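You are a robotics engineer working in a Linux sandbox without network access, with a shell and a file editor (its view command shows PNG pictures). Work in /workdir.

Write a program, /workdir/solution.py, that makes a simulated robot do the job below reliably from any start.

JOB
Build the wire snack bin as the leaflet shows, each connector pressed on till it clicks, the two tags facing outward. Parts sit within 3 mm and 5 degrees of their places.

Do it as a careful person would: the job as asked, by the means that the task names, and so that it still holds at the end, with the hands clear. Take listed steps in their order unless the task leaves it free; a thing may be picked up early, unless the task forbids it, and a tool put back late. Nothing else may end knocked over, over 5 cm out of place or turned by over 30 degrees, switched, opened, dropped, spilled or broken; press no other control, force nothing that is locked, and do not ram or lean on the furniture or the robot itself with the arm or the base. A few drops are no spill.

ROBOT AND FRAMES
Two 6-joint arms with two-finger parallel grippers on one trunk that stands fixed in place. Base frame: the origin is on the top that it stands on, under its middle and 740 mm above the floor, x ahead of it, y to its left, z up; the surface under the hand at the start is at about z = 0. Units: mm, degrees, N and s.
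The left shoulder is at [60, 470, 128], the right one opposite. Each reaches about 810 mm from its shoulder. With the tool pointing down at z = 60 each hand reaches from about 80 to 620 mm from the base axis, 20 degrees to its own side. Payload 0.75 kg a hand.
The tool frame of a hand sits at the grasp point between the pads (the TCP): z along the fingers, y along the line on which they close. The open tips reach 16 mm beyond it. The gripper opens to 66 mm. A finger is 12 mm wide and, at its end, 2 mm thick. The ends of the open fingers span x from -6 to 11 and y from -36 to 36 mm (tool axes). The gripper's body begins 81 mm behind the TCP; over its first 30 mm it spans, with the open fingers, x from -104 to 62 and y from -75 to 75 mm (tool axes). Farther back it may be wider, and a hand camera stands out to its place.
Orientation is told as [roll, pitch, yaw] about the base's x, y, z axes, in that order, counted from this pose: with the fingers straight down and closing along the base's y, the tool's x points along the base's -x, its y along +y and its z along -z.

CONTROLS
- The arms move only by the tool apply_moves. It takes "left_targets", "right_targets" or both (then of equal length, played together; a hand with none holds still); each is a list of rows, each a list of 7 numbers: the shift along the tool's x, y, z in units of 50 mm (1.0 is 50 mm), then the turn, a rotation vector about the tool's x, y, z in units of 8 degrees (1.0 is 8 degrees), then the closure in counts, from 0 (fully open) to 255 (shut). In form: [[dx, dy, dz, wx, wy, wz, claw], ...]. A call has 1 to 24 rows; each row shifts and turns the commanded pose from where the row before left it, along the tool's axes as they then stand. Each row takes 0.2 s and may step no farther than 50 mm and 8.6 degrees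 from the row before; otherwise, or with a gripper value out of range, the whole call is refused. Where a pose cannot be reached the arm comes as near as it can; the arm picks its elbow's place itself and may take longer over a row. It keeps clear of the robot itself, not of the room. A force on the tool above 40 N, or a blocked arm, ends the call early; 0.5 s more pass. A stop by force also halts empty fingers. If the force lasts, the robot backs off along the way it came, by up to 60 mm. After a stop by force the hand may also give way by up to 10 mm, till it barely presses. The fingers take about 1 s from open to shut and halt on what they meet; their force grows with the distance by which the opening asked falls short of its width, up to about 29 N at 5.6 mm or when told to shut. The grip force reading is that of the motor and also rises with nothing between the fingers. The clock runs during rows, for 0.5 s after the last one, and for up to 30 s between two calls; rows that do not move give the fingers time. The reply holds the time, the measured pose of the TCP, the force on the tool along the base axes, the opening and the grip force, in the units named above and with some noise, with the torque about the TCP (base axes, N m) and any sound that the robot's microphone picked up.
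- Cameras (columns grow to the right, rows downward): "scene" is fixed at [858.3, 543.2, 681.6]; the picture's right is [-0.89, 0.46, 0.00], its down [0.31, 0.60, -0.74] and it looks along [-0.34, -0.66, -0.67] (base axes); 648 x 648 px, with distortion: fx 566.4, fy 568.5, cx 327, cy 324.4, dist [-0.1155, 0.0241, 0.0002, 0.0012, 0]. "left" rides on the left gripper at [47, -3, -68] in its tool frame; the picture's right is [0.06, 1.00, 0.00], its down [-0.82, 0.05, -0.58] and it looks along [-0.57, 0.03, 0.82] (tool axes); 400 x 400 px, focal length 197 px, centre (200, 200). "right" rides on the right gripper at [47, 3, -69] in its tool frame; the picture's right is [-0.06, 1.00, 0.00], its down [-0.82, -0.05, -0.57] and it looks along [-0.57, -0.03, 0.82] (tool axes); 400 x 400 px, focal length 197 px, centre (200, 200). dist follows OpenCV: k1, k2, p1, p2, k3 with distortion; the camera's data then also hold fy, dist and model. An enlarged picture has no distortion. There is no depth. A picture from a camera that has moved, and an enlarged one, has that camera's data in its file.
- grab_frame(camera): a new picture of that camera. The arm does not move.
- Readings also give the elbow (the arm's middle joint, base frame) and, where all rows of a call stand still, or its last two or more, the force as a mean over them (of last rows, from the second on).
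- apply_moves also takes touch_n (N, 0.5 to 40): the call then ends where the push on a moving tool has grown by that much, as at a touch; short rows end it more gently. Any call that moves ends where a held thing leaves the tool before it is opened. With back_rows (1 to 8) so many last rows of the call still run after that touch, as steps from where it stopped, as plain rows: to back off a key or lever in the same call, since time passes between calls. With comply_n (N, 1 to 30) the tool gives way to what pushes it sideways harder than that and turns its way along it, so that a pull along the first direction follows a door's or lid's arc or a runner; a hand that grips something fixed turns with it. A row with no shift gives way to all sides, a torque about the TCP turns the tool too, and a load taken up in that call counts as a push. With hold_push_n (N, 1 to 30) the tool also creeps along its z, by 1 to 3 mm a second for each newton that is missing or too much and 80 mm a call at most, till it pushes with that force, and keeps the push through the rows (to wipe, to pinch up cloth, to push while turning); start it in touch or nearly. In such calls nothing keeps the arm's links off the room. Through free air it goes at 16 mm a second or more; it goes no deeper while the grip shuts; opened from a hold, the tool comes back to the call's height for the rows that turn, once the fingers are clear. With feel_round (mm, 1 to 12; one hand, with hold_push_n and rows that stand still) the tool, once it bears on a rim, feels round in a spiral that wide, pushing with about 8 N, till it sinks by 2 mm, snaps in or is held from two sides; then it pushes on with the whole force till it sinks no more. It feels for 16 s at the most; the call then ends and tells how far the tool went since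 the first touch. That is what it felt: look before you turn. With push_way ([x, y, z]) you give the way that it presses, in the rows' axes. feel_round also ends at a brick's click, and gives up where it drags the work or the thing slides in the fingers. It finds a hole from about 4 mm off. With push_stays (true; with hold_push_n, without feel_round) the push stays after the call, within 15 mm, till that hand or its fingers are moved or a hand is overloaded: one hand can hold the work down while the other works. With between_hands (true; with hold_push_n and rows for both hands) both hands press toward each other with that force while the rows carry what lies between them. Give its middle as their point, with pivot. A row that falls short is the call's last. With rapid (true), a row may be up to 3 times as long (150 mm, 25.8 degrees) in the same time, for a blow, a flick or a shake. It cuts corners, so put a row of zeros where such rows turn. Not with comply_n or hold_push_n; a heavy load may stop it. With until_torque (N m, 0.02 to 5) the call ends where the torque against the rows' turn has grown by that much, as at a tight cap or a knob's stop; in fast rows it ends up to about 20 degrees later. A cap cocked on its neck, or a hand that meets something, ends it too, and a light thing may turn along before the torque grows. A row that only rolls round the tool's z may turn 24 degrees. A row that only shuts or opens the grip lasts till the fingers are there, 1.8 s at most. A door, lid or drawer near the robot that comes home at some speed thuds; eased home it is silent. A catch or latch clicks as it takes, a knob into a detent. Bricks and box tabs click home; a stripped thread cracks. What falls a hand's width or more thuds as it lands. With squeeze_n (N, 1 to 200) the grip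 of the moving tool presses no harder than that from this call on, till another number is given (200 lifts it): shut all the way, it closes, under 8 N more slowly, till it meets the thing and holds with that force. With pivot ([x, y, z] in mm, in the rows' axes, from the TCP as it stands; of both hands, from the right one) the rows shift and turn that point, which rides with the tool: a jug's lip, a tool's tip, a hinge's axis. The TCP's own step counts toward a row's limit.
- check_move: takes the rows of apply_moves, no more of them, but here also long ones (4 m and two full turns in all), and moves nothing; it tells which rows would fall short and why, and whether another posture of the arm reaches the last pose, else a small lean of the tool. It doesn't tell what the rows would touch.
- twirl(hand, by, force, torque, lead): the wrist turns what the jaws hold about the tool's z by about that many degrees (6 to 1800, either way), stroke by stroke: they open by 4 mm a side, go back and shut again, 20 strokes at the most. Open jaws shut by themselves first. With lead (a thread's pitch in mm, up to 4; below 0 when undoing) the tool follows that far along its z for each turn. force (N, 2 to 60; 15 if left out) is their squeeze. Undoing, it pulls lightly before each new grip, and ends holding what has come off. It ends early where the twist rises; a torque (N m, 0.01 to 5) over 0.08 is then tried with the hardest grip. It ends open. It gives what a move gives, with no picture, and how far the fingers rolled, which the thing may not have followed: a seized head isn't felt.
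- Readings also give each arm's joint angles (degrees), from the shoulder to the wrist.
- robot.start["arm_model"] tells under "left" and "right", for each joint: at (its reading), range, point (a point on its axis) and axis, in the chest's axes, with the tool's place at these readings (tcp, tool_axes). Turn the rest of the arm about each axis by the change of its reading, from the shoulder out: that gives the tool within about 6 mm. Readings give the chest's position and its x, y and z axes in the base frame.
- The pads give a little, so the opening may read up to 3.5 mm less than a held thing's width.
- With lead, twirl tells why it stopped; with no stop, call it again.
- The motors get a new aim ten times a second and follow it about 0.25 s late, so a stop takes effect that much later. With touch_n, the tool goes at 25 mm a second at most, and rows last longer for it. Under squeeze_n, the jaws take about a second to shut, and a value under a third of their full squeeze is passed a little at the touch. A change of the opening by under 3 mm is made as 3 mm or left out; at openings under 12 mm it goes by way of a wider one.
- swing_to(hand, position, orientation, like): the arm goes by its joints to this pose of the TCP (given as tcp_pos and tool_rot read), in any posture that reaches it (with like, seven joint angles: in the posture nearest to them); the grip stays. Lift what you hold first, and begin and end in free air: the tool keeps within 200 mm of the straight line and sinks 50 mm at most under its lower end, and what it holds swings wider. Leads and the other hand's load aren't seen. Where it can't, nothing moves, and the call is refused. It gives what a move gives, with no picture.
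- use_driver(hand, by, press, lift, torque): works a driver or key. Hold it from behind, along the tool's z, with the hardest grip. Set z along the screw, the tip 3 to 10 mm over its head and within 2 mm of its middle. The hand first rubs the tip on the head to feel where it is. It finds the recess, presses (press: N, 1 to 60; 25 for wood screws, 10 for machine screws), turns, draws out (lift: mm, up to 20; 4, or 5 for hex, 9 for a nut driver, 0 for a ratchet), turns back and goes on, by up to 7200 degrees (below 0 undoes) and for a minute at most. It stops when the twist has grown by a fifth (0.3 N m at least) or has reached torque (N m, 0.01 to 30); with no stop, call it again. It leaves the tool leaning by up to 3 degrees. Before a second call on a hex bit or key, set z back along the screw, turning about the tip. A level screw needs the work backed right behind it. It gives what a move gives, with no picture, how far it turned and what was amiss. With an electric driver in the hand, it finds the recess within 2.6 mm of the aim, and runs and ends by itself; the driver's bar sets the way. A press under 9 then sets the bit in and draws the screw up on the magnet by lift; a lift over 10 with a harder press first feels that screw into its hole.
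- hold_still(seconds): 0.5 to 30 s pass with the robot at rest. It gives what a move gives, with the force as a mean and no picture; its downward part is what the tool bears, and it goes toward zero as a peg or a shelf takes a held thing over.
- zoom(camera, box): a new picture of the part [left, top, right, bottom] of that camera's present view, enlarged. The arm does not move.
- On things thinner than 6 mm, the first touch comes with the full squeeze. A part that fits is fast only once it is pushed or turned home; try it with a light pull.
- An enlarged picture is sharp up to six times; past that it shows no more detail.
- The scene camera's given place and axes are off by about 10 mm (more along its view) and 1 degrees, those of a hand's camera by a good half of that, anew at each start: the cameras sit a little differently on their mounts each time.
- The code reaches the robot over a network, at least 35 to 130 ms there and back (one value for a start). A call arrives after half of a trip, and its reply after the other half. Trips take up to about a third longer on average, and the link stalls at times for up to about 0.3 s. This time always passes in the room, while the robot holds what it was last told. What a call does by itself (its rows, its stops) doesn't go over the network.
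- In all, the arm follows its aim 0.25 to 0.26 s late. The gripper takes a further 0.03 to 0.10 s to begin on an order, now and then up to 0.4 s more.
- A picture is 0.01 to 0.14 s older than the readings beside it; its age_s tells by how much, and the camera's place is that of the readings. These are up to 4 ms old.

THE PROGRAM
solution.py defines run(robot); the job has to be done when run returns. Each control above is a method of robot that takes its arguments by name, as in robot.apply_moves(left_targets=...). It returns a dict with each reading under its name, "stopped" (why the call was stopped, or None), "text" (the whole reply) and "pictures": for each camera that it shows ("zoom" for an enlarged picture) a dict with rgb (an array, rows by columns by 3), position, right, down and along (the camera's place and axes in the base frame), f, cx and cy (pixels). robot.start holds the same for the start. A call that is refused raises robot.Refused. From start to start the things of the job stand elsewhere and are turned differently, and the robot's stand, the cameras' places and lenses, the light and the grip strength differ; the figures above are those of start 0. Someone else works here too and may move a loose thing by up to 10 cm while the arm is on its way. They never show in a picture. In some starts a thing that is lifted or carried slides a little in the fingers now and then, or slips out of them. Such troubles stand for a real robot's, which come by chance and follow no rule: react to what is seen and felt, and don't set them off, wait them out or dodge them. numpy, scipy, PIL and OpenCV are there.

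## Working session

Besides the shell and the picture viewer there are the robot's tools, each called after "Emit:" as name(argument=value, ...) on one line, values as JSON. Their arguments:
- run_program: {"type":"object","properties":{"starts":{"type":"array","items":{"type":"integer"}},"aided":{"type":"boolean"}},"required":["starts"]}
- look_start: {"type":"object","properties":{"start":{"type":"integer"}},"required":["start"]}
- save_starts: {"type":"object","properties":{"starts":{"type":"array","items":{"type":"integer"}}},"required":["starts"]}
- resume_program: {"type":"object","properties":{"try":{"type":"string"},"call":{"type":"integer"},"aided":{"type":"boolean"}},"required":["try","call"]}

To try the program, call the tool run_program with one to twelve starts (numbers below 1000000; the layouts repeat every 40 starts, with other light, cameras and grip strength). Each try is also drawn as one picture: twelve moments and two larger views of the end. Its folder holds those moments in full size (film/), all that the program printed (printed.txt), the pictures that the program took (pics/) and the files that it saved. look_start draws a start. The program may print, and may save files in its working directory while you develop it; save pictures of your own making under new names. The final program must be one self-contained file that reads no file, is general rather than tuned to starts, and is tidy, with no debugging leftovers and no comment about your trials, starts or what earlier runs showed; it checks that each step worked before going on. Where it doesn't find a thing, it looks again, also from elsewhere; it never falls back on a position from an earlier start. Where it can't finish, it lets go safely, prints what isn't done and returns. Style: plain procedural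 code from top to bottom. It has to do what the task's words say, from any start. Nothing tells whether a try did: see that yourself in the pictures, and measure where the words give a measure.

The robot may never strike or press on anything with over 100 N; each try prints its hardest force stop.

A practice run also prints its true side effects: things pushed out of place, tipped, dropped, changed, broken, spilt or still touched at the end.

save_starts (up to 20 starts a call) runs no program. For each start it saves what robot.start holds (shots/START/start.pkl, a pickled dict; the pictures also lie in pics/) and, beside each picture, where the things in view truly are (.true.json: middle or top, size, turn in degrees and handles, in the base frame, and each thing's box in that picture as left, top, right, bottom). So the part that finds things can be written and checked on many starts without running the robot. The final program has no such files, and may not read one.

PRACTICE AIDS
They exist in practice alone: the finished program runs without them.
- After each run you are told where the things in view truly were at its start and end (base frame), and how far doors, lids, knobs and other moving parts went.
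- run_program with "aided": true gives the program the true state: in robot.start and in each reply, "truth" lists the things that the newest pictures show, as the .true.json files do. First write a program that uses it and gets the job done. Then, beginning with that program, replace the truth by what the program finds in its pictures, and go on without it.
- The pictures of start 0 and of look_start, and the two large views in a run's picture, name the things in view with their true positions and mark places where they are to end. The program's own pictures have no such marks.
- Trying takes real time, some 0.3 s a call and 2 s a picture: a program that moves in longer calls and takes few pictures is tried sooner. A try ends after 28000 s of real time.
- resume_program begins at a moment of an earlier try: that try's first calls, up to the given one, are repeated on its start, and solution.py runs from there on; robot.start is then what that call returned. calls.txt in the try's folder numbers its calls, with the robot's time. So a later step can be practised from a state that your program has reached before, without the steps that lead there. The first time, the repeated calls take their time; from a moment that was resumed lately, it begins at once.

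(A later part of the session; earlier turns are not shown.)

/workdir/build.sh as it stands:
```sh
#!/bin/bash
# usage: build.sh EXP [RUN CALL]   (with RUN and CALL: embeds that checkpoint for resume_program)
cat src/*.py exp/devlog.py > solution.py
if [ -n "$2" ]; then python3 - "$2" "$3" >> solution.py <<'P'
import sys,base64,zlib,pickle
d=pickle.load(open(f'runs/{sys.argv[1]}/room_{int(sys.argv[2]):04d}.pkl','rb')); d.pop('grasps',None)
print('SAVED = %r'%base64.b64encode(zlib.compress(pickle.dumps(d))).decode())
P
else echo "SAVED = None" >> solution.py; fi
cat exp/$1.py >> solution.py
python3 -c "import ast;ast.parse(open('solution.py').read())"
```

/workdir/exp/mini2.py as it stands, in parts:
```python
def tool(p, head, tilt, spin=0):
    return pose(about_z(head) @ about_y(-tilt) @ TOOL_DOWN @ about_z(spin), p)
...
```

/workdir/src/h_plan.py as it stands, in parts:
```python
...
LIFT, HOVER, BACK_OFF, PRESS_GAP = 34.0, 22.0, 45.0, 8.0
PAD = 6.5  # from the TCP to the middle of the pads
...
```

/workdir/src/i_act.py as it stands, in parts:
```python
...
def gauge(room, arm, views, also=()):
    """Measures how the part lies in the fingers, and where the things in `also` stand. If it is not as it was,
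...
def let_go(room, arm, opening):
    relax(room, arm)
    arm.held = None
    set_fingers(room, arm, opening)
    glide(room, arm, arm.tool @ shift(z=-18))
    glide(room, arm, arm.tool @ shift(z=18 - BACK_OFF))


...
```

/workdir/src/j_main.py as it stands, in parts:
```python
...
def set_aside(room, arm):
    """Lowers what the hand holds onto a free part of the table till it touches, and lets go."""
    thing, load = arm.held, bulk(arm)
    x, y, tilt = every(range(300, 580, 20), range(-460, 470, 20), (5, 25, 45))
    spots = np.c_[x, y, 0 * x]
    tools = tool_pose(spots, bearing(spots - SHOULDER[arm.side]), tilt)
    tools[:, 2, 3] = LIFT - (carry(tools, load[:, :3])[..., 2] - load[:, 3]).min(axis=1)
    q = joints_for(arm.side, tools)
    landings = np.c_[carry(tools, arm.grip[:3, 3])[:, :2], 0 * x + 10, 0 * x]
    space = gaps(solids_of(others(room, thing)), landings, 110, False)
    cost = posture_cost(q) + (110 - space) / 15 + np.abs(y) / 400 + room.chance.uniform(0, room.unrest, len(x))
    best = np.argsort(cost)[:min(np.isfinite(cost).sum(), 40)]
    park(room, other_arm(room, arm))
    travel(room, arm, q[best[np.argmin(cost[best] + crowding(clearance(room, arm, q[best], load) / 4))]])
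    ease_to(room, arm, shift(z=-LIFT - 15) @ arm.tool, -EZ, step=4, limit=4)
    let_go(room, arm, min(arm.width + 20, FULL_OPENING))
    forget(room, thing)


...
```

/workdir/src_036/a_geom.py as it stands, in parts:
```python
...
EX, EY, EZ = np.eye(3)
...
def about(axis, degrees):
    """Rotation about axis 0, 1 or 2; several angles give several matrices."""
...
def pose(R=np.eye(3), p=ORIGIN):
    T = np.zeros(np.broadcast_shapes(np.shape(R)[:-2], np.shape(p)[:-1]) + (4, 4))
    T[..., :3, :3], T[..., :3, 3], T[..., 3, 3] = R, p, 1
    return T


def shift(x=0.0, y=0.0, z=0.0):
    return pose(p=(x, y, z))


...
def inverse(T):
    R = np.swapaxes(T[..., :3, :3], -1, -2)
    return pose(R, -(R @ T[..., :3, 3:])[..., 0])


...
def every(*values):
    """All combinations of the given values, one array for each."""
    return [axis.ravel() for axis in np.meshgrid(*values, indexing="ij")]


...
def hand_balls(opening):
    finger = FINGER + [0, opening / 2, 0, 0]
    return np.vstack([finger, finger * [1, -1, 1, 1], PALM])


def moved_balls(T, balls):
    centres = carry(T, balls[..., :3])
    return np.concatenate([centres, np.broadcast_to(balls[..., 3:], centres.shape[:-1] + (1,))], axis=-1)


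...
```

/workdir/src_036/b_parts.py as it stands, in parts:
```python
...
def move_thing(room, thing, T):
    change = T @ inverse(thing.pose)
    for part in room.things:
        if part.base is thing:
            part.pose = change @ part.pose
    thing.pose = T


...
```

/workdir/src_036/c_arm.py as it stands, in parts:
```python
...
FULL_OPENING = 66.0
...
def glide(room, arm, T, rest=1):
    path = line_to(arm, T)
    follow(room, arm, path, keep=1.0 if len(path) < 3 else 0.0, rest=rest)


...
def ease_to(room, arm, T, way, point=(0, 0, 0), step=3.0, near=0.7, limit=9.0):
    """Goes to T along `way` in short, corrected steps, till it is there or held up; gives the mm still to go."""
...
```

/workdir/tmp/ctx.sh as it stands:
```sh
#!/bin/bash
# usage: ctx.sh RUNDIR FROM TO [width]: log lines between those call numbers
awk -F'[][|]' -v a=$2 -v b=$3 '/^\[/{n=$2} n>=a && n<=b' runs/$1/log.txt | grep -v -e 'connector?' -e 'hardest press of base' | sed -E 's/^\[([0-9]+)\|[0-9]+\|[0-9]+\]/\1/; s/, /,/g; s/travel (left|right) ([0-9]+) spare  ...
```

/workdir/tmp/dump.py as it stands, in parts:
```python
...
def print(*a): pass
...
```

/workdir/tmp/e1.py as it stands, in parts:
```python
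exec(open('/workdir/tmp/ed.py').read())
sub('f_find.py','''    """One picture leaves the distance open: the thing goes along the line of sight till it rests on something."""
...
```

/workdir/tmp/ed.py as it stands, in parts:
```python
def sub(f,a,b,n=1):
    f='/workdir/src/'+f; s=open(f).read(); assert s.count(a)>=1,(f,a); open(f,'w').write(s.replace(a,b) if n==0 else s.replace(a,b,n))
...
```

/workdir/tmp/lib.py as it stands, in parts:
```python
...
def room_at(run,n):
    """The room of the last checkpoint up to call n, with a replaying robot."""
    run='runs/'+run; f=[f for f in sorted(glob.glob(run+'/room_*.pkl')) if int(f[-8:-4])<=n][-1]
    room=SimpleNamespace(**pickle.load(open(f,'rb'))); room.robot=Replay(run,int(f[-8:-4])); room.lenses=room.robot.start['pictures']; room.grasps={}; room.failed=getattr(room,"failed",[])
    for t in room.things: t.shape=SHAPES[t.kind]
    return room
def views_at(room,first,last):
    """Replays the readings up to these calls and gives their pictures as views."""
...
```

```bash
cd /workdir; cat src/e_path.py; python3 tmp/v1.py 036_start133 249 252 500
```

```text
# ------------------------------------------------------------------ ways through the air


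def other_arm(room, arm):
    return room.arms["left" if arm.side == "right" else "right"]


def bulk(arm):
    """The hand and what it holds, as balls in the tool frame."""
    if arm.held is None:
        return hand_balls(max(arm.width, arm.opening))
    return np.vstack([hand_balls(arm.width), moved_balls(arm.grip, arm.held.shape.balls)])


def robot_balls(arm):
    return arm_balls(arm.side, arm.q, hand_balls(arm.width))


def gap_between(balls, theirs):
    """The gap between each of the balls and the nearest of `theirs`."""
    gap = (cdist(balls.reshape(-1, 4)[:, :3], theirs[:, :3]) - theirs[:, 3]).min(axis=1)
    return gap.reshape(balls.shape[:-1]) - balls[..., 3]


def clearance(room, arm, q, hand, leave_out=(), with_other_arm=True):
    """The least gap between the arm, at each of the joint angles q, and everything else."""
    balls = arm_balls(arm.side, q, hand)
    gap = gaps(solids_of(others(room, arm.held, *leave_out)), balls)
    if with_other_arm:
        gap = np.minimum(gap, gap_between(balls, robot_balls(other_arm(room, arm))))
    return gap.min(axis=-1)


def lifted(side, q):
    """q itself and postures above it or nearer to the shoulder, to be passed on the way."""
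    T = forward(side, q)
    inward = unit((SHOULDER[side] - T[:3, 3]) * [1, 1, 0])
    steps = [up * EZ + back * inward for up, back in ((50, 0), (40, 60), (130, 0), (130, 80))]
    options = np.vstack([joints_for(side, pose(p=steps) @ T, q), q + np.outer([15, 32], [0, -1, 0.3, 0, 0, 0])])
    return [q] + list(options[np.isfinite(posture_cost(options))])


def spare_room(room, arm, route, hand):
    """By how much the route keeps the distance that is asked of it, and its least gap."""
    path = [route[0]]
    for a, b in zip(route, route[1:]):
        path += list(np.linspace(a, b, 2 + int(np.abs(b - a) @ [10, 10, 8, 4, 4, 2.5] / 14))[1:])
    path = np.array(path)
    gap = clearance(room, arm, path, hand)
    gone = np.r_[0, np.cumsum(length(np.diff(forward(arm.side, path)[:, :3, 3], axis=0)))]
    asked = np.minimum(np.minimum(gap[0] + 0.2 * gone, gap[-1] + 0.2 * (gone[-1] - gone)) - 3, room.margin)
    return (gap - asked).min(), gap.min() - min(gap[0], gap[-1], 12)


def travel(room, arm, goal, opening=0.0):
    """Takes the arm to the joint angles `goal`, clear of everything; it arrives with the fingers that far open."""
    arm.opening = min(arm.opening, opening)
    hand, start = bulk(arm), arm.q
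    if np.isnan(goal).any() or clearance(room, arm, goal, hand) < -1.5:
        raise Setback(f"there is no room for the {arm.side} arm")
    routes = [[start, a, b, goal] for a in lifted(arm.side, start) for b in lifted(arm.side, goal)]
    routes.sort(key=lambda route: (np.abs(np.diff(route, axis=0)) @ [1, 1, 1, 0.2, 0.2, 0.1]).sum())
    for _ in range(120):
        route = routes[room.chance.integers(len(routes))][:4]
        share = room.chance.uniform(0.1, 0.9, 6)
        detour = route[1] + share * (route[2] - route[1]) + room.chance.normal(0, [12, 12, 12, 25, 20, 30])
        routes.append([start, route[1], np.clip(detour, JOINT_LOW, JOINT_HIGH), route[2], goal])
    best = (-10.0, None)
    for route in routes:
        spare, least = spare_room(room, arm, route, hand)
        if spare > best[0] and least > -3.5:
            best = (spare, route)
        if best[0] >= 0:
            break
    if best[1] is None:
        raise Setback(f"there is no free way for the {arm.side} arm")
    route = [q for q, before in zip(best[1][1:], best[1]) if np.abs(q - before).max() > 1e-6]
    log("travel", arm.side, len(route), "spare", best[0], "goal", goal, brief(forward(arm.side, goal)))
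    follow(room, arm, route, keep=0)
    if arm.opening < opening and arm.held is None:
        set_fingers(room, arm, opening)


def camera_at(point, heading, slant, roll, distance):
    """A camera that looks at the point from that distance, `slant` from straight down."""
    R = about(2, heading) @ about(1, -np.asarray(slant)) @ np.array([-EY, -EX, -EZ]).T @ about(2, roll)
    return pose(R @ about(0, -12), point - R[..., 2] * np.asarray(distance)[..., None])


def viewpoints(room, arm, point, near, far, count=900):
    """Joint angles, in free air and well away from the other arm, from which the hand's camera faces the point."""
    heading, slant, roll, distance = room.chance.uniform([-100, 10, -130, near], [100, 68, 130, far], (count, 4)).T
    eyes = camera_at(point, bearing(point - SHOULDER[arm.side]) + heading, slant, roll, distance)
    q, hand = joints_for(arm.side, eyes @ inverse(arm.mount)), hand_balls(FULL_OPENING)
    q = q[posture_cost(q) < 1.5][:300]
    if len(q):
        aloof = gap_between(arm_balls(arm.side, q, hand), robot_balls(other_arm(room, arm))).min(axis=1) > 80
        gap = clearance(room, arm, q, hand, with_other_arm=False)
        q = q[aloof & (gap > np.clip(gap.max() - 10, 15, room.margin + 5))]
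    return q


def park(room, arm):
    """Takes the arm to its own side, from where its camera sees the middle of the table."""
    place = np.array([350, -500 * SIGN[arm.side], 290])
    goal = joints_for(arm.side, tool_pose(place, 68 * SIGN[arm.side], 40))
    if np.abs(arm.q - goal).max() > 4:
        travel(room, arm, goal, FULL_OPENING)
        resync(room, arm)


def park_both(room):
    for arm in sorted(room.arms.values(), key=lambda arm: arm.held is not None):
        park(room, arm)
[(250, 'right'), (251, 'scene'), (252, 'left')]
```

View /workdir/tmp/a.png

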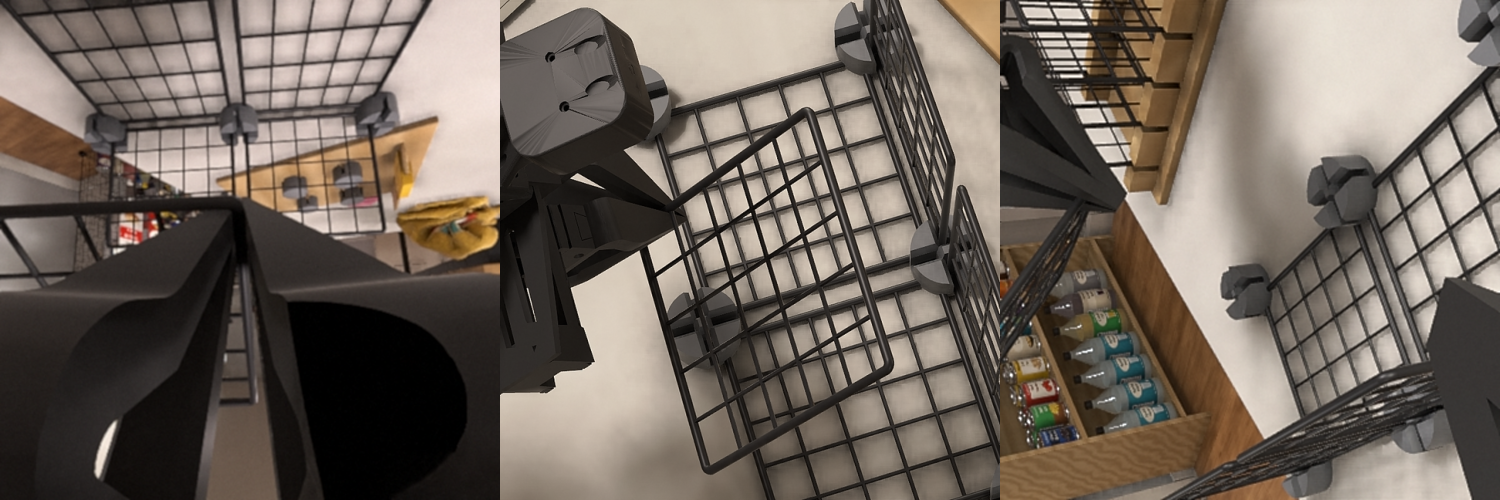

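```bash
cd /workdir; cat > tmp/t39.py <<'E'
exec(open('tmp/lib.py').read())
def ways_to_slide(arm):
    pads = arm.tool @ shift(z=PAD)
    x, z, swung = every(np.arange(-12, 13, 2), np.arange(-12, 13, 2), np.arange(-40, 41, 2.5))
    ways = [pose(about(1, swung), np.c_[x, 0 * x, z])]
    for wire in arm.grip[:3, :3].T[::2] if arm.held.kind == "grid" else ():
        ways.append(pose(Rotation.from_rotvec(np.outer(np.arange(-R, R, 0.5), wire), degrees=True).as_matrix()))
    return [pads @ way @ inverse(pads) for way in ways]
for R in (25,110):
  for cp,a,b in ((252,250,252),(279,277,279),(306,304,306)):
    room=room_at('036_start133',cp); 
    r2=room_at('036_start133',cp-1); views=views_at(r2,a,b)
    arm=room.arms['right']; 
    L=room.robot.L
    arm.grip=room_at('036_start133',252).arms['right'].grip
    move_thing(room,arm.held,arm.tool@arm.grip)
    try: gauge(room,arm,views,[room.floor])
    except Setback as e: print(R,e)
E
timeout 500 python3 -u tmp/t39.py 2>&1 | cut -c1-220
```

```text
  seen floor 1100 0.97 [494.2, 63.2, 0.5, -0.1, 0.0, -23.9] 
  trials 10 [[-137.7, 291, 0.23], [-139.9, 247, 0.19], [-147.0, 280, 0.22]] grip change [-2.6, -0.8, 0.7, 0.2, 0.1, 1.2] [[-0.0, -0.1, 0.0], [3.3, -1.3, -1.3], [-1.2, -0.6, -0.3]]
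  seen grid 291 0.23 [472.4, 35.4, 105.4, 68.8, 89.0, -45.2] 
25 the grid is not where it should be
  seen floor 1085 0.96 [494.2, 63.3, 0.7, -0.1, 0.1, -23.9] 
  trials 10 [[-140.9, 257, 0.2], [-149.7, 291, 0.23], [-155.5, 305, 0.19]] grip change [-22.6, -0.5, 20.7, -3.2, -2.9, 3.9] [[0.0, -0.0, -0.0], [3.6, 0.1, -0.9], [-0.6, -0.3, 0.4]]
  seen grid 257 0.2 [465.8, 17.6, 126.7, 49.7, 85.2, -60.7] 
25 the grid is not where it should be
  seen floor 1148 0.97 [494.4, 63.0, 0.5, -0.2, 0.0, -23.9] 
  trials 10 [[-136.2, 236, 0.18], [-136.6, 248, 0.2], [-138.7, 251, 0.2]] grip change [-17.2, 1.5, 24.7, -0.1, 2.7, -1.6] [[0.0, -0.0, -0.0], [4.0, -0.4, -0.7], [0.7, 1.0, 0.7]]
  seen grid 236 0.18 [466.5, 10.7, 120.2, -142.1, 87.0, 104.4] 
25 the grid is not where it should be
  seen floor 1100 0.97 [494.2, 63.2, 0.5, -0.1, 0.0, -23.9] 
  trials 10 [[-137.7, 291, 0.23], [-139.9, 247, 0.19], [-147.0, 280, 0.22]] grip change [-2.6, -0.8, 0.7, 0.2, 0.1, 1.2] [[-0.0, -0.1, 0.0], [3.3, -1.3, -1.3], [-1.2, -0.6, -0.3]]
  seen grid 291 0.23 [472.4, 35.4, 105.4, 68.8, 89.0, -45.2] 
110 the grid is not where it should be
  seen floor 1085 0.96 [494.2, 63.3, 0.7, -0.1, 0.1, -23.9] 
  trials 10 [[-140.9, 257, 0.2], [-149.7, 291, 0.23], [-155.5, 305, 0.19]] grip change [-22.6, -0.5, 20.7, -3.2, -2.9, 3.9] [[0.0, -0.0, -0.0], [3.6, 0.1, -0.9], [-0.6, -0.3, 0.4]]
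  seen grid 257 0.2 [465.8, 17.6, 126.7, 49.7, 85.2, -60.7] 
110 the grid is not where it should be
  seen floor 1148 0.97 [494.4, 63.0, 0.5, -0.2, 0.0, -23.9] 
  trials 10 [[-136.2, 236, 0.18], [-136.6, 248, 0.2], [-138.7, 251, 0.2]] grip change [-17.2, 1.5, 24.7, -0.1, 2.7, -1.6] [[0.0, -0.0, -0.0], [4.0, -0.4, -0.7], [0.7, 1.0, 0.7]]
  seen grid 236 0.18 [466.5, 10.7, 120.2, -142.1, 87.0, 104.4] 
110 the grid is not where it should be
```

```bash
cd /workdir; cat src/c_arm.py; tmp/ctx.sh 036_start133 357 400 170 | head -30
```

```text
# ------------------------------------------------------------------ moving the arms
# arm.q holds the true joint angles (reading plus calibrated offset), arm.aim the angles commanded.

STIFFNESS = np.radians([130.0, 250.0, 230.0, 70.0, 70.0, 70.0])  # N m for a degree
FULL_OPENING = 66.0


class Setback(Exception):
    """A step did not work; the text says what was amiss."""


def read_pose(reply, side):
    turned = Rotation.from_euler("xyz", reply[side + "_tool_rot"], degrees=True)
    return pose(turned.as_matrix() @ TOOL_DOWN, reply[side + "_tcp_pos"])


def camera_pose(picture):
    u, _, vt = np.linalg.svd(np.array([picture["right"], picture["down"], picture["along"]], float).T)
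    return pose(u @ vt, picture["position"])


def new_arm(start, side):
    tool = read_pose(start, side)
    mount = inverse(tool) @ camera_pose(start["pictures"][side])
    read = joints_for(side, tool, np.delete(start[side + "_joint angles"], 2))
    return SimpleNamespace(side=side, offset=np.zeros(6), q=read, tool=tool, aim=read, slack=np.zeros(6),
                           told_mount=mount, mount=mount, opening=FULL_OPENING, width=FULL_OPENING,
                           force=np.zeros(3), held=None, grip=None)


def take_in(room, reply):
    """Notes a reply's readings; what a hand holds goes with it."""
    for side, arm in room.arms.items():
        like = np.delete(reply[side + "_joint angles"], 2)
        read = joints_for(side, read_pose(reply, side), like)
        if not np.abs(read - like).max() < 3:
            read = like
        arm.q = read + arm.offset
        arm.tool = forward(side, arm.q)
        arm.width = reply[side + "_gripper_width"]
        arm.force = np.array(reply.get(side + "_mean force", reply[side + "_ft_force"]))
        if arm.held is not None:
            arm.held.pose = arm.tool @ arm.grip
    room.clicks += any(sound in reply["text"].lower() for sound in ("snap", "click"))


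def give(side, q):
    """How far each joint sags under the arm's weight, and how far friction lets it lag, in degrees."""
    sag = 0.0028 * np.linalg.norm((chain(side, q)[1][3] - SHOULDER[side])[:2])
    return np.array([0, sag, 0.45, 0, 0, 0]), np.array([0.15, 0.25 + 0.5 * sag, 0.27, 0.1, 0.15, 0.12])


def aim_for(arm, q, slack):
    sag, lag = give(arm.side, q)
    return q - arm.offset - sag + slack * lag


def strain(arm):
    """The part of the command that neither sag nor friction accounts for."""
    return arm.aim - aim_for(arm, arm.q, arm.slack)


def resync(room, arm):
    """Makes the robot's commanded pose and ours the same again, where the arm now stands."""
    arm.aim, arm.slack = aim_for(arm, arm.q, 0), np.zeros(6)
    T = forward(arm.side, arm.aim)
    angles = Rotation.from_matrix(T[:3, :3] @ TOOL_DOWN).as_euler("xyz", degrees=True)
    try:
        take_in(room, room.robot.swing_to(hand=arm.side, position=T[:3, 3].tolist(), orientation=angles.tolist(),
                                          like=np.insert(arm.aim, 2, 0).tolist()))
    except room.robot.Refused:
        arm.aim = arm.q - arm.offset


def play(room, arm, aims, rest=1):
    """Sends the command through a list of joint angles, then lets `rest` rows pass."""
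    claw = float(round(255 * (1 - arm.opening / FULL_OPENING)))
    rows, before, start = [], arm.q, arm.aim
    for aim in aims:
        line = forward(arm.side, np.linspace(arm.aim, aim, 13))
        far, wide = apart(line[:-1], line[1:])
        count = math.ceil(max(12 * far.max() / 40, 12 * wide.max() / 8, np.abs(aim - arm.aim).max() / 9, 0.5))
        line = forward(arm.side, np.linspace(arm.aim, aim, count + 1))
        steps = step_of(inverse(line[:-1]) @ line[1:]) / TO_RADIANS / [50, 50, 50, 8, 8, 8]
        rows += [step + [claw] for step in steps.tolist()]
        arm.aim = aim
    rows += [[0.0] * 6 + [claw]] * rest
    for first in range(0, len(rows), 24):
        reply = room.robot.apply_moves(**{arm.side + "_targets": rows[first:first + 24]})
        take_in(room, reply)
        if reply["stopped"]:
            resync(room, arm)
            raise Setback(f"the {arm.side} arm was stopped: {reply['stopped']}")
    taken_up = (arm.aim - start) - (arm.q - before)
    arm.slack = np.clip(arm.slack + taken_up / give(arm.side, arm.q)[1], -1, 1)


def follow(room, arm, path, keep=1.0, rest=1):
    """Leads the arm through true joint angles, making up for sag and friction.
    With keep = 1 the error that is left over from the last move is made up for as well."""
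    extra, slack, last, aims = keep * strain(arm), arm.slack, arm.q, []
    for q in path:
        way = q - last
        slack = slack + (np.sign(way) - slack) * np.minimum(np.abs(way) / 0.08, np.where(np.abs(way) > 1, 1, 0.75))
        aims.append(aim_for(arm, q, slack) + extra)
        last = q
    before = arm.q
    play(room, arm, aims, rest)
    arm.slack = np.where(np.abs(arm.q - before) > 0.5, slack, arm.slack)


def line_to(arm, T):
    """Joint angles along the straight line from the tool's pose to T."""
    far, wide = apart(arm.tool, T)
    count = math.ceil(max(far / 20, wide / 6, 0.5))
    stops = [blend(arm.tool, T, (i + 1) / count) for i in range(count)]
    return [joints_for(arm.side, within_reach(arm.side, stop), arm.q) for stop in stops]


def glide(room, arm, T, rest=1):
    path = line_to(arm, T)
    follow(room, arm, path, keep=1.0 if len(path) < 3 else 0.0, rest=rest)


def miss(arm, T, point):
    """From where the tool-frame `point` is to where it would be with the tool at T."""
    return carry(T, point) - carry(arm.tool, point)


def settle(room, arm, T, way, point=(0, 0, 0), across=0.6, along=2.0, tries=7):
    """Corrects the pose till the tool-frame `point` is within `across` mm of the line through its goal."""
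    for _ in range(tries):
        off = miss(arm, T, point)
        if np.linalg.norm(np.cross(off, way)) < across and abs(off @ way) < along and apart(arm.tool, T)[1] < 0.6:
            return
        glide(room, arm, T)


def stretch(arm, since):
    """How far (base axes, mm) the command has run ahead of the tool since the strain was `since`."""
    return jacobian(arm.side, arm.q)[:3] @ np.radians(strain(arm) - since)


def ease_to(room, arm, T, way, point=(0, 0, 0), step=3.0, near=0.7, limit=9.0):
    """Goes to T along `way` in short, corrected steps, till it is there or held up; gives the mm still to go."""
    free = strain(arm)
    for _ in range(int(miss(arm, T, point) @ way / step) + 9):
        left = miss(arm, T, point) @ way
        if left < near or np.linalg.norm(stretch(arm, free)) > limit:
            break
        glide(room, arm, shift(*(-way * max(left - step, 0))) @ T)
    return miss(arm, T, point) @ way


def relax(room, arm):
    """Takes the push off whatever the tool bears on."""
    play(room, arm, [aim_for(arm, arm.q, 0)])
    arm.slack = np.zeros(6)


def push(room, arm, T, force, aside):
    """One step toward pushing down with that force, the tool turned as in T; a skating tip goes back by `aside`."""
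    J = jacobian(arm.side, arm.q)
    lacking = arm.force * [0.4, 0.4, 1] - force * EZ
    lacking *= min(1.0, 5.0 / max(length(lacking), 1e-6))
    twist = np.r_[aside * (1 - 1 / max(length(aside), 1)), 0, turn_vector(T[:3, :3] @ arm.tool[:3, :3].T)]
    change = J[:3].T @ lacking / 1000 / STIFFNESS + 0.7 * np.degrees(np.linalg.solve(J, twist))
    play(room, arm, [arm.aim + change], rest=2)


def set_fingers(room, arm, opening):
    rows = 2 + math.ceil(abs(opening - arm.width) / 13)
    arm.opening = opening
    play(room, arm, [], rest=rows)
357   seen floor 1127 0.97 [478.7,63.9,0.6,-0.2,0.0,-23.9] ['off',[1.7,-7.1,-9.4],'yaw',-23.9,-23.0,'tilt',0.16,0]
357   trials 10 [[-118.4,242,0.26],[-118.7,241,0.26],[-123.6,258,0.27]] grip change [-3.4,0.4,-51.2,0.8,2.4,-3.2] [[0.0,-0.1,0.0],[3.6,-0.7,-1.6],[0.7,1.0,1.0]]
357   seen grid 242 0.26 [479.7,83.0,107.5,-122.3,85.9,123.0] ['off',[35.7,-70.0,44.5],'yaw',122.96,-101.0,'tilt',92.21,90]
357 SETBACK the grid is not where it should be 
357 CHECKPOINT setback
357 travel left 1 9.57 [350.0,500.0,290.0,180.0,40.0,112.0]
359 travel right 2 3.6 [350.0,-500.0,290.0,-180.0,40.0,-112.0]
362 search floor scene 5 404.0 1.0 [477.9,64.7,-0.3,0.2,0.0,-23.8]
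363 search rack scene 5 259.99 0.88 [471.8,-244.0,1.3,0.0,-0.3,-7.7]
364 search board scene 5 36.26 0.58 [480.2,300.7,1.8,0.9,-0.2,-0.6]
364 travel right 1 12.0 [480.0,-460.0,164.8,-180.0,25.0,-178.6]
380 FORGET grid [499.0,-461.0,59.6,0.1,69.8,-178.8]
380 travel right 1 38.0 [350.0,-500.0,290.0,-180.0,40.0,-112.0]
381   TEXT apply_moves ['heard: thud']
386   seen floor 1595 0.95 [478.8,64.3,-0.7,-0.0,0.1,-23.9] ['off',[1.8,-6.7,-10.7],'yaw',-23.89,-23.0,'tilt',0.09,0]
386   seated grid 367 0.92 [0.2,-0.1,-0.9] 0.2 ['off',[2.4,-7.7,-1.5],'yaw',-23.9,157.0,'tilt',0.21,180]
386   seated grid 373 0.88 [0.0,-0.1,-0.8] 0.3 ['off',[3.0,-6.1,-1.3],'yaw',-24.1,-101.0,'tilt',0.22,90]
387   there? grid 124 1.0 [470.9,-244.4,68.5,-0.2,-0.3,82.2]
388   there? grid 95 0.99 [507.5,-249.5,67.8,-0.3,-0.2,82.2]
389   there? grid 85 0.99 [544.1,-254.6,67.6,-0.3,-0.2,82.2]
390   there? grid 81 1.0 [580.8,-259.5,68.1,-0.3,-0.2,82.3]
391   there? connector 70 0.94 [589.4,368.3,20.3,-0.3,0.0,29.7]
392   there? connector 80 0.94 [509.2,345.4,16.0,0.8,-0.6,-16.7]
393   there? connector 68 0.93 [437.0,266.7,14.0,1.3,-0.1,8.3]
394   there? connector 67 0.97 [438.6,346.3,15.7,0.5,-0.2,34.7]
395   there? connector 68 0.9 [508.3,264.7,16.6,0.7,-0.0,-40.9]
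396   there? connector 83 0.84 [616.4,265.7,15.5,23.8,4.6,65.5]
399   match floor 17 1.0 [-0.5,0.1,0.0]
399 wiry 0.33 [319.0,-475.1,30.0]
400 grid? [[59.6,149,1.0,[301.7,-491.6,-3.1,89.8,-0.3,63.8]],[59.6,149,1.0,[301.7,-491.6,-3.2,-90.2,-0.3,63.8]],[59.6,149,1.0,[301.7,-491.6,-3.1,-89.7,-0.2,-26.2]]]
```

```bash
cd /workdir; cat > tmp/e.py <<'E'
exec(open('tmp/ed.py').read())
sub('j_main.py','''    ease_to(room, arm, shift(z=-LIFT - 15) @ arm.tool, -EZ, step=4, limit=4)
    let_go(room, arm, min(arm.width + 20, FULL_OPENING))
''','''    hand = moved_balls(arm.tool, hand_balls(arm.width))
    way_down = max(LIFT + 15, (hand[:, 2] - hand[:, 3]).min() - 10)  # the part may not hang as it is thought to
    ease_to(room, arm, shift(z=-way_down) @ arm.tool, -EZ, step=4, limit=4)
    let_go(room, arm, min(arm.width + 20, FULL_OPENING))
    glide(room, arm, arm.tool @ shift(z=-BACK_OFF))
''')
E
python3 tmp/e.py; ./build.sh e13 036_start133 357
```

```text
(no output)
```

Emit:
resume_program(try="036_start133", call=357, aided=true)

```text
start 133: the program ran to its end; ended at 1868 s after 1125 calls; force stops 0; side effects: none; picture: runs/037_start133/film.png
truly, at the start (base frame, mm): wire bin floor middle [493.0, 71.0, 10.0], turned -23.0 degrees; wire grid middle [584.0, -251.0, 67.0], turned 83.0 degrees; wire grid middle [548.0, -247.0, 67.0], turned 83.0 degrees; wire grid middle [511.0, -242.0, 67.0], turned 83.0 degrees; wire grid middle [474.0, -238.0, 67.0], turned 83.0 degrees; wire grid middle [438.0, -234.0, 67.0], turned 83.0 degrees; wire grid middle [401.0, -229.0, 67.0], turned 83.0 degrees; wire grid middle [364.0, -225.0, 67.0], turned 83.0 degrees; sweet tag middle [418.0, 414.0, 6.0], turned -23.0 degrees; salty tag middle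 [375.0, 265.0, 36.0], turned 90.0 degrees; slotted connector middle [612.0, 273.0, 16.0], turned 66.0 degrees; slotted connector middle [584.0, 376.0, 19.0], turned 120.0 degrees; slotted connector middle [505.0, 270.0, 19.0], turned 140.0 degrees; slotted connector middle [505.0, 350.0, 19.0], turned 165.0 degrees; slotted connector middle [435.0, 270.0, 19.0], turned -170.0 degrees; slotted connector middle [435.0, 350.0, 19.0], turned -145.0 degrees
truly, at the end (base frame, mm): wire bin floor middle [478.0, 75.0, 10.0], turned -25.0 degrees; wire grid middle [509.0, -8.0, 63.0], turned -114.0 degrees; wire grid middle [365.0, 127.0, 63.0], turned 77.0 degrees; wire grid middle [592.0, 23.0, 63.0], turned 77.0 degrees; wire grid middle [478.0, 75.0, 63.0], turned 155.0 degrees; wire grid middle [396.0, 44.0, 63.0], turned -114.0 degrees; wire grid middle [448.0, 157.0, 63.0], turned 65.0 degrees; wire grid middle [561.0, 105.0, 63.0], turned 155.0 degrees; sweet tag middle [396.0, 44.0, 112.0], turned -24.0 degrees; salty tag middle [509.0, -8.0, 112.0], turned -24.0 degrees; slotted connector middle [391.0, 184.0, 116.0], turned 65.0 degrees; slotted connector middle [618.0, 79.0, 116.0], turned 155.0 degrees; slotted connector middle [452.0, 18.0, 116.0], turned 155.0 degrees; slotted connector middle [504.0, 132.0, 116.0], turned 156.0 degrees; slotted connector middle [566.0, -34.0, 116.0], turned 64.0 degrees; slotted connector middle [339.0, 70.0, 116.0], turned 155.0 degrees
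```

```bash
cd /workdir; tmp/ctx.sh 037_start133 0 90 170 | grep -v "there?" | head -40; grep -c SETBACK runs/037_start133/log.txt; grep "farther\|thud" runs/037_start133/log.txt | cut -c1-100;  ./build.sh e13 036_start131 1098
```

```text
3 CHECKPOINT calibrated (restored)
3 travel left 1 9.57 [350.0,500.0,290.0,180.0,40.0,112.0]
5 travel right 2 3.71 [350.0,-500.0,290.0,-180.0,40.0,-112.0]
8 search floor scene 5 402.0 1.0 [477.9,64.7,-0.3,0.2,0.0,-23.8]
9 search rack scene 5 293.72 0.91 [471.6,-244.1,1.0,0.0,-0.3,-7.7]
10 search board scene 5 33.96 0.57 [480.2,300.8,1.8,0.9,-0.2,-0.6]
10 travel right 1 12.0 [480.0,-460.0,164.8,-180.0,25.0,-178.6]
48 FORGET grid [497.9,-458.1,-30.9,-1.3,69.9,-179.4]
48 travel right 1 38.0 [350.0,-500.0,290.0,-180.0,40.0,-112.0]
54   seen floor 1596 0.95 [478.5,64.0,-1.0,-0.1,0.1,-23.9] ['off',[1.5,-7.0,-11.0],'yaw',-23.93,-23.0,'tilt',0.12,0]
54   seated grid 365 0.93 [0.2,-0.1,-0.9] 0.23 ['off',[2.2,-8.0,-2.0],'yaw',-23.95,157.0,'tilt',0.23,180]
54   seated grid 372 0.9 [0.0,-0.1,-0.8] 0.32 ['off',[2.8,-6.3,-1.7],'yaw',-24.16,-101.0,'tilt',0.23,90]
67   match floor 17 1.0 [-0.3,0.4,0.0]
67 wiry 0.3 [498.1,-481.0,30.0]
68 grid? [[72.0,180,1.0,[494.4,-504.2,-1.2,90.1,-0.4,6.2]],[72.0,180,1.0,[494.4,-504.2,-1.2,-89.6,0.1,-83.8]],[72.0,180,1.0,[494.4,-504.2,-1.2,89.9,0.4,-173.8]]]
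68 plan grid cost 3.04 of 9 [[469.9,-244.8,66.4,-0.4,-0.2,82.3],['right',447,[-47.6,0.0,15.8,180.0,-45.0,0.0]],[478.5,64.4,62.1,-61.1,89.9,-175.1]]
68 STEP pick grid right
68 travel right 1 3.0 [458.9,-323.6,113.7,179.4,-45.2,82.7]
72   seen rack 1064 0.86 [470.0,-245.2,-1.5,0.2,-0.1,-7.8] None
72   seen grid 239 0.97 [470.2,-245.5,65.4,-0.0,-0.1,82.2] ['off',[-2.8,-7.5,-1.6],'yaw',82.24,83.0,'tilt',0.08,0]
79   shut 1.1 for 1.8 [-0.5,-0.2,1.3]
82 plan grid cost 1.86 of 8 [['right',447,[-47.3,-0.0,14.5,180.0,-45.0,0.0]],[478.5,64.4,62.1,-61.1,89.9,-175.1]]
82 STEP fit grid right
82 travel right 3 3.0 [455.8,21.7,153.4,179.8,44.9,-114.1]
84   vantage 143 5.99 5.93
84 travel left 1 38.0 [313.8,208.8,263.3,-130.7,8.6,-172.2]
88   seen floor 987 0.97 [478.7,64.0,0.6,-0.1,0.0,-23.9] ['off',[1.7,-7.0,-9.4],'yaw',-23.93,-23.0,'tilt',0.14,0]
88   trials 1 [[64.5,275,0.93]] grip change [-0.9,-0.2,-2.5,0.9,4.1,0.2] [[0.0,-0.1,0.0],[4.2,0.2,-0.9],[-1.3,-0.1,-0.1]]
88   seen grid 275 0.93 [460.0,38.0,107.1,174.2,86.1,60.0] ['off',[1.0,-7.0,0.1],'yaw',59.97,62.0,'tilt',93.87,94]
0
[338|965|41]   farther grid 3 -1.63
[433|1111|57]   farther connector 3 -0.61
[489|1175|60]   farther connector 3 -0.49
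[554|1260|64]   farther connector 3 -0.37
[622|1349|67]   farther connector 3 -0.59
[691|1443|71]   farther connector 3 -0.47
[761|1537|74]   farther connector 3 -0.3
[833|1625|77]   farther connector 3 -0.46
[907|1724|82]   farther tag 3 -1.12
[1020|1894|96]   farther tag 3 -0.91
```

Emit:
resume_program(try="036_start131", call=1098, aided=true)

```text
start 131: the program ran to its end; ended at 1579 s after 185 calls; force stops 0; side effects: none; picture: runs/038_start131/film.png
truly, at the start (base frame, mm): wire bin floor middle [469.0, 41.0, 10.0], turned -17.0 degrees; wire grid middle [590.0, -186.0, 67.0], turned 106.0 degrees; wire grid middle [555.0, -196.0, 67.0], turned 106.0 degrees; wire grid middle [519.0, -207.0, 67.0], turned 106.0 degrees; wire grid middle [483.0, -217.0, 67.0], turned 106.0 degrees; wire grid middle [448.0, -227.0, 67.0], turned 106.0 degrees; wire grid middle [412.0, -237.0, 67.0], turned 106.0 degrees; wire grid middle [377.0, -247.0, 67.0], turned 106.0 degrees; sweet tag middle [375.0, 355.0, 36.0], turned 90.0 degrees; salty tag middle [358.0, 210.0, 11.0], turned -46.0 degrees; slotted connector middle [529.0, 209.0, 16.0], turned 91.0 degrees; slotted connector middle [614.0, 385.0, 16.0], turned 107.0 degrees; slotted connector middle [505.0, 270.0, 19.0], turned 140.0 degrees; slotted connector middle [506.0, 366.0, 19.0], turned -157.0 degrees; slotted connector middle [441.0, 283.0, 19.0], turned -137.0 degrees; slotted connector middle [419.0, 354.0, 19.0], turned -129.0 degrees
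truly, at the end (base frame, mm): wire bin floor middle [437.0, 23.0, 10.0], turned -17.0 degrees; wire grid middle [359.0, -19.0, 63.0], turned -17.0 degrees; wire grid middle [479.0, -55.0, 63.0], turned -107.0 degrees; wire grid middle [317.0, 58.0, 63.0], turned 84.0 degrees; wire grid middle [557.0, -13.0, 63.0], turned -17.0 degrees; wire grid middle [437.0, 22.0, 63.0], turned 84.0 degrees; wire grid middle [395.0, 101.0, 63.0], turned 83.0 degrees; wire grid middle [515.0, 65.0, 63.0], turned 85.0 degrees; sweet tag middle [360.0, -19.0, 112.0], turned -16.0 degrees; salty tag middle [478.0, -55.0, 112.0], turned -16.0 degrees; slotted connector middle [539.0, -73.0, 116.0], turned 73.0 degrees; slotted connector middle [575.0, 47.0, 116.0], turned 73.0 degrees; slotted connector middle [335.0, 118.0, 116.0], turned 73.0 degrees; slotted connector middle [455.0, 83.0, 116.0], turned 163.0 degrees; slotted connector middle [300.0, -1.0, 116.0], turned 163.0 degrees; slotted connector middle [419.0, -37.0, 116.0], turned -17.0 degrees
```

```bash
cd /workdir; tmp/ctx.sh 038_start131 0 190 150 | grep "STEP\|SETBACK\|floor place\|shut\|farther\|END"; rm -rf runs/027_* runs/028_*; cp -r src src_039; ./build.sh e13; df -h . | tail -1
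```

```text
9 floor place 6.54 [11.2,-38.4,-0.1,0.0,0.0,0.0] [441.5,21.1,0.8,-0.0,-0.2,-16.3]
9 STEP slide left [302.8,38.8,129.1,179.8,15.2,106.7]
19   shut 34.9 for 34.8 [0.2,0.2,-0.1]
34 STEP pick tag left
38   farther tag 3 -1.26
48   shut 43.0 for 43 [1.0,-0.9,1.5]
51 STEP hand over tag left
70   shut 9.9 for 10 [-0.2,0.4,-1.1]
78 STEP fit tag right
129 STEP pick tag left
133   farther tag 3 5.97
140   shut 9.7 for 10 [0.7,-1.8,1.4]
143 STEP fit tag left
185 END []
/dev/vda        252G   12G   70G  15% /
```

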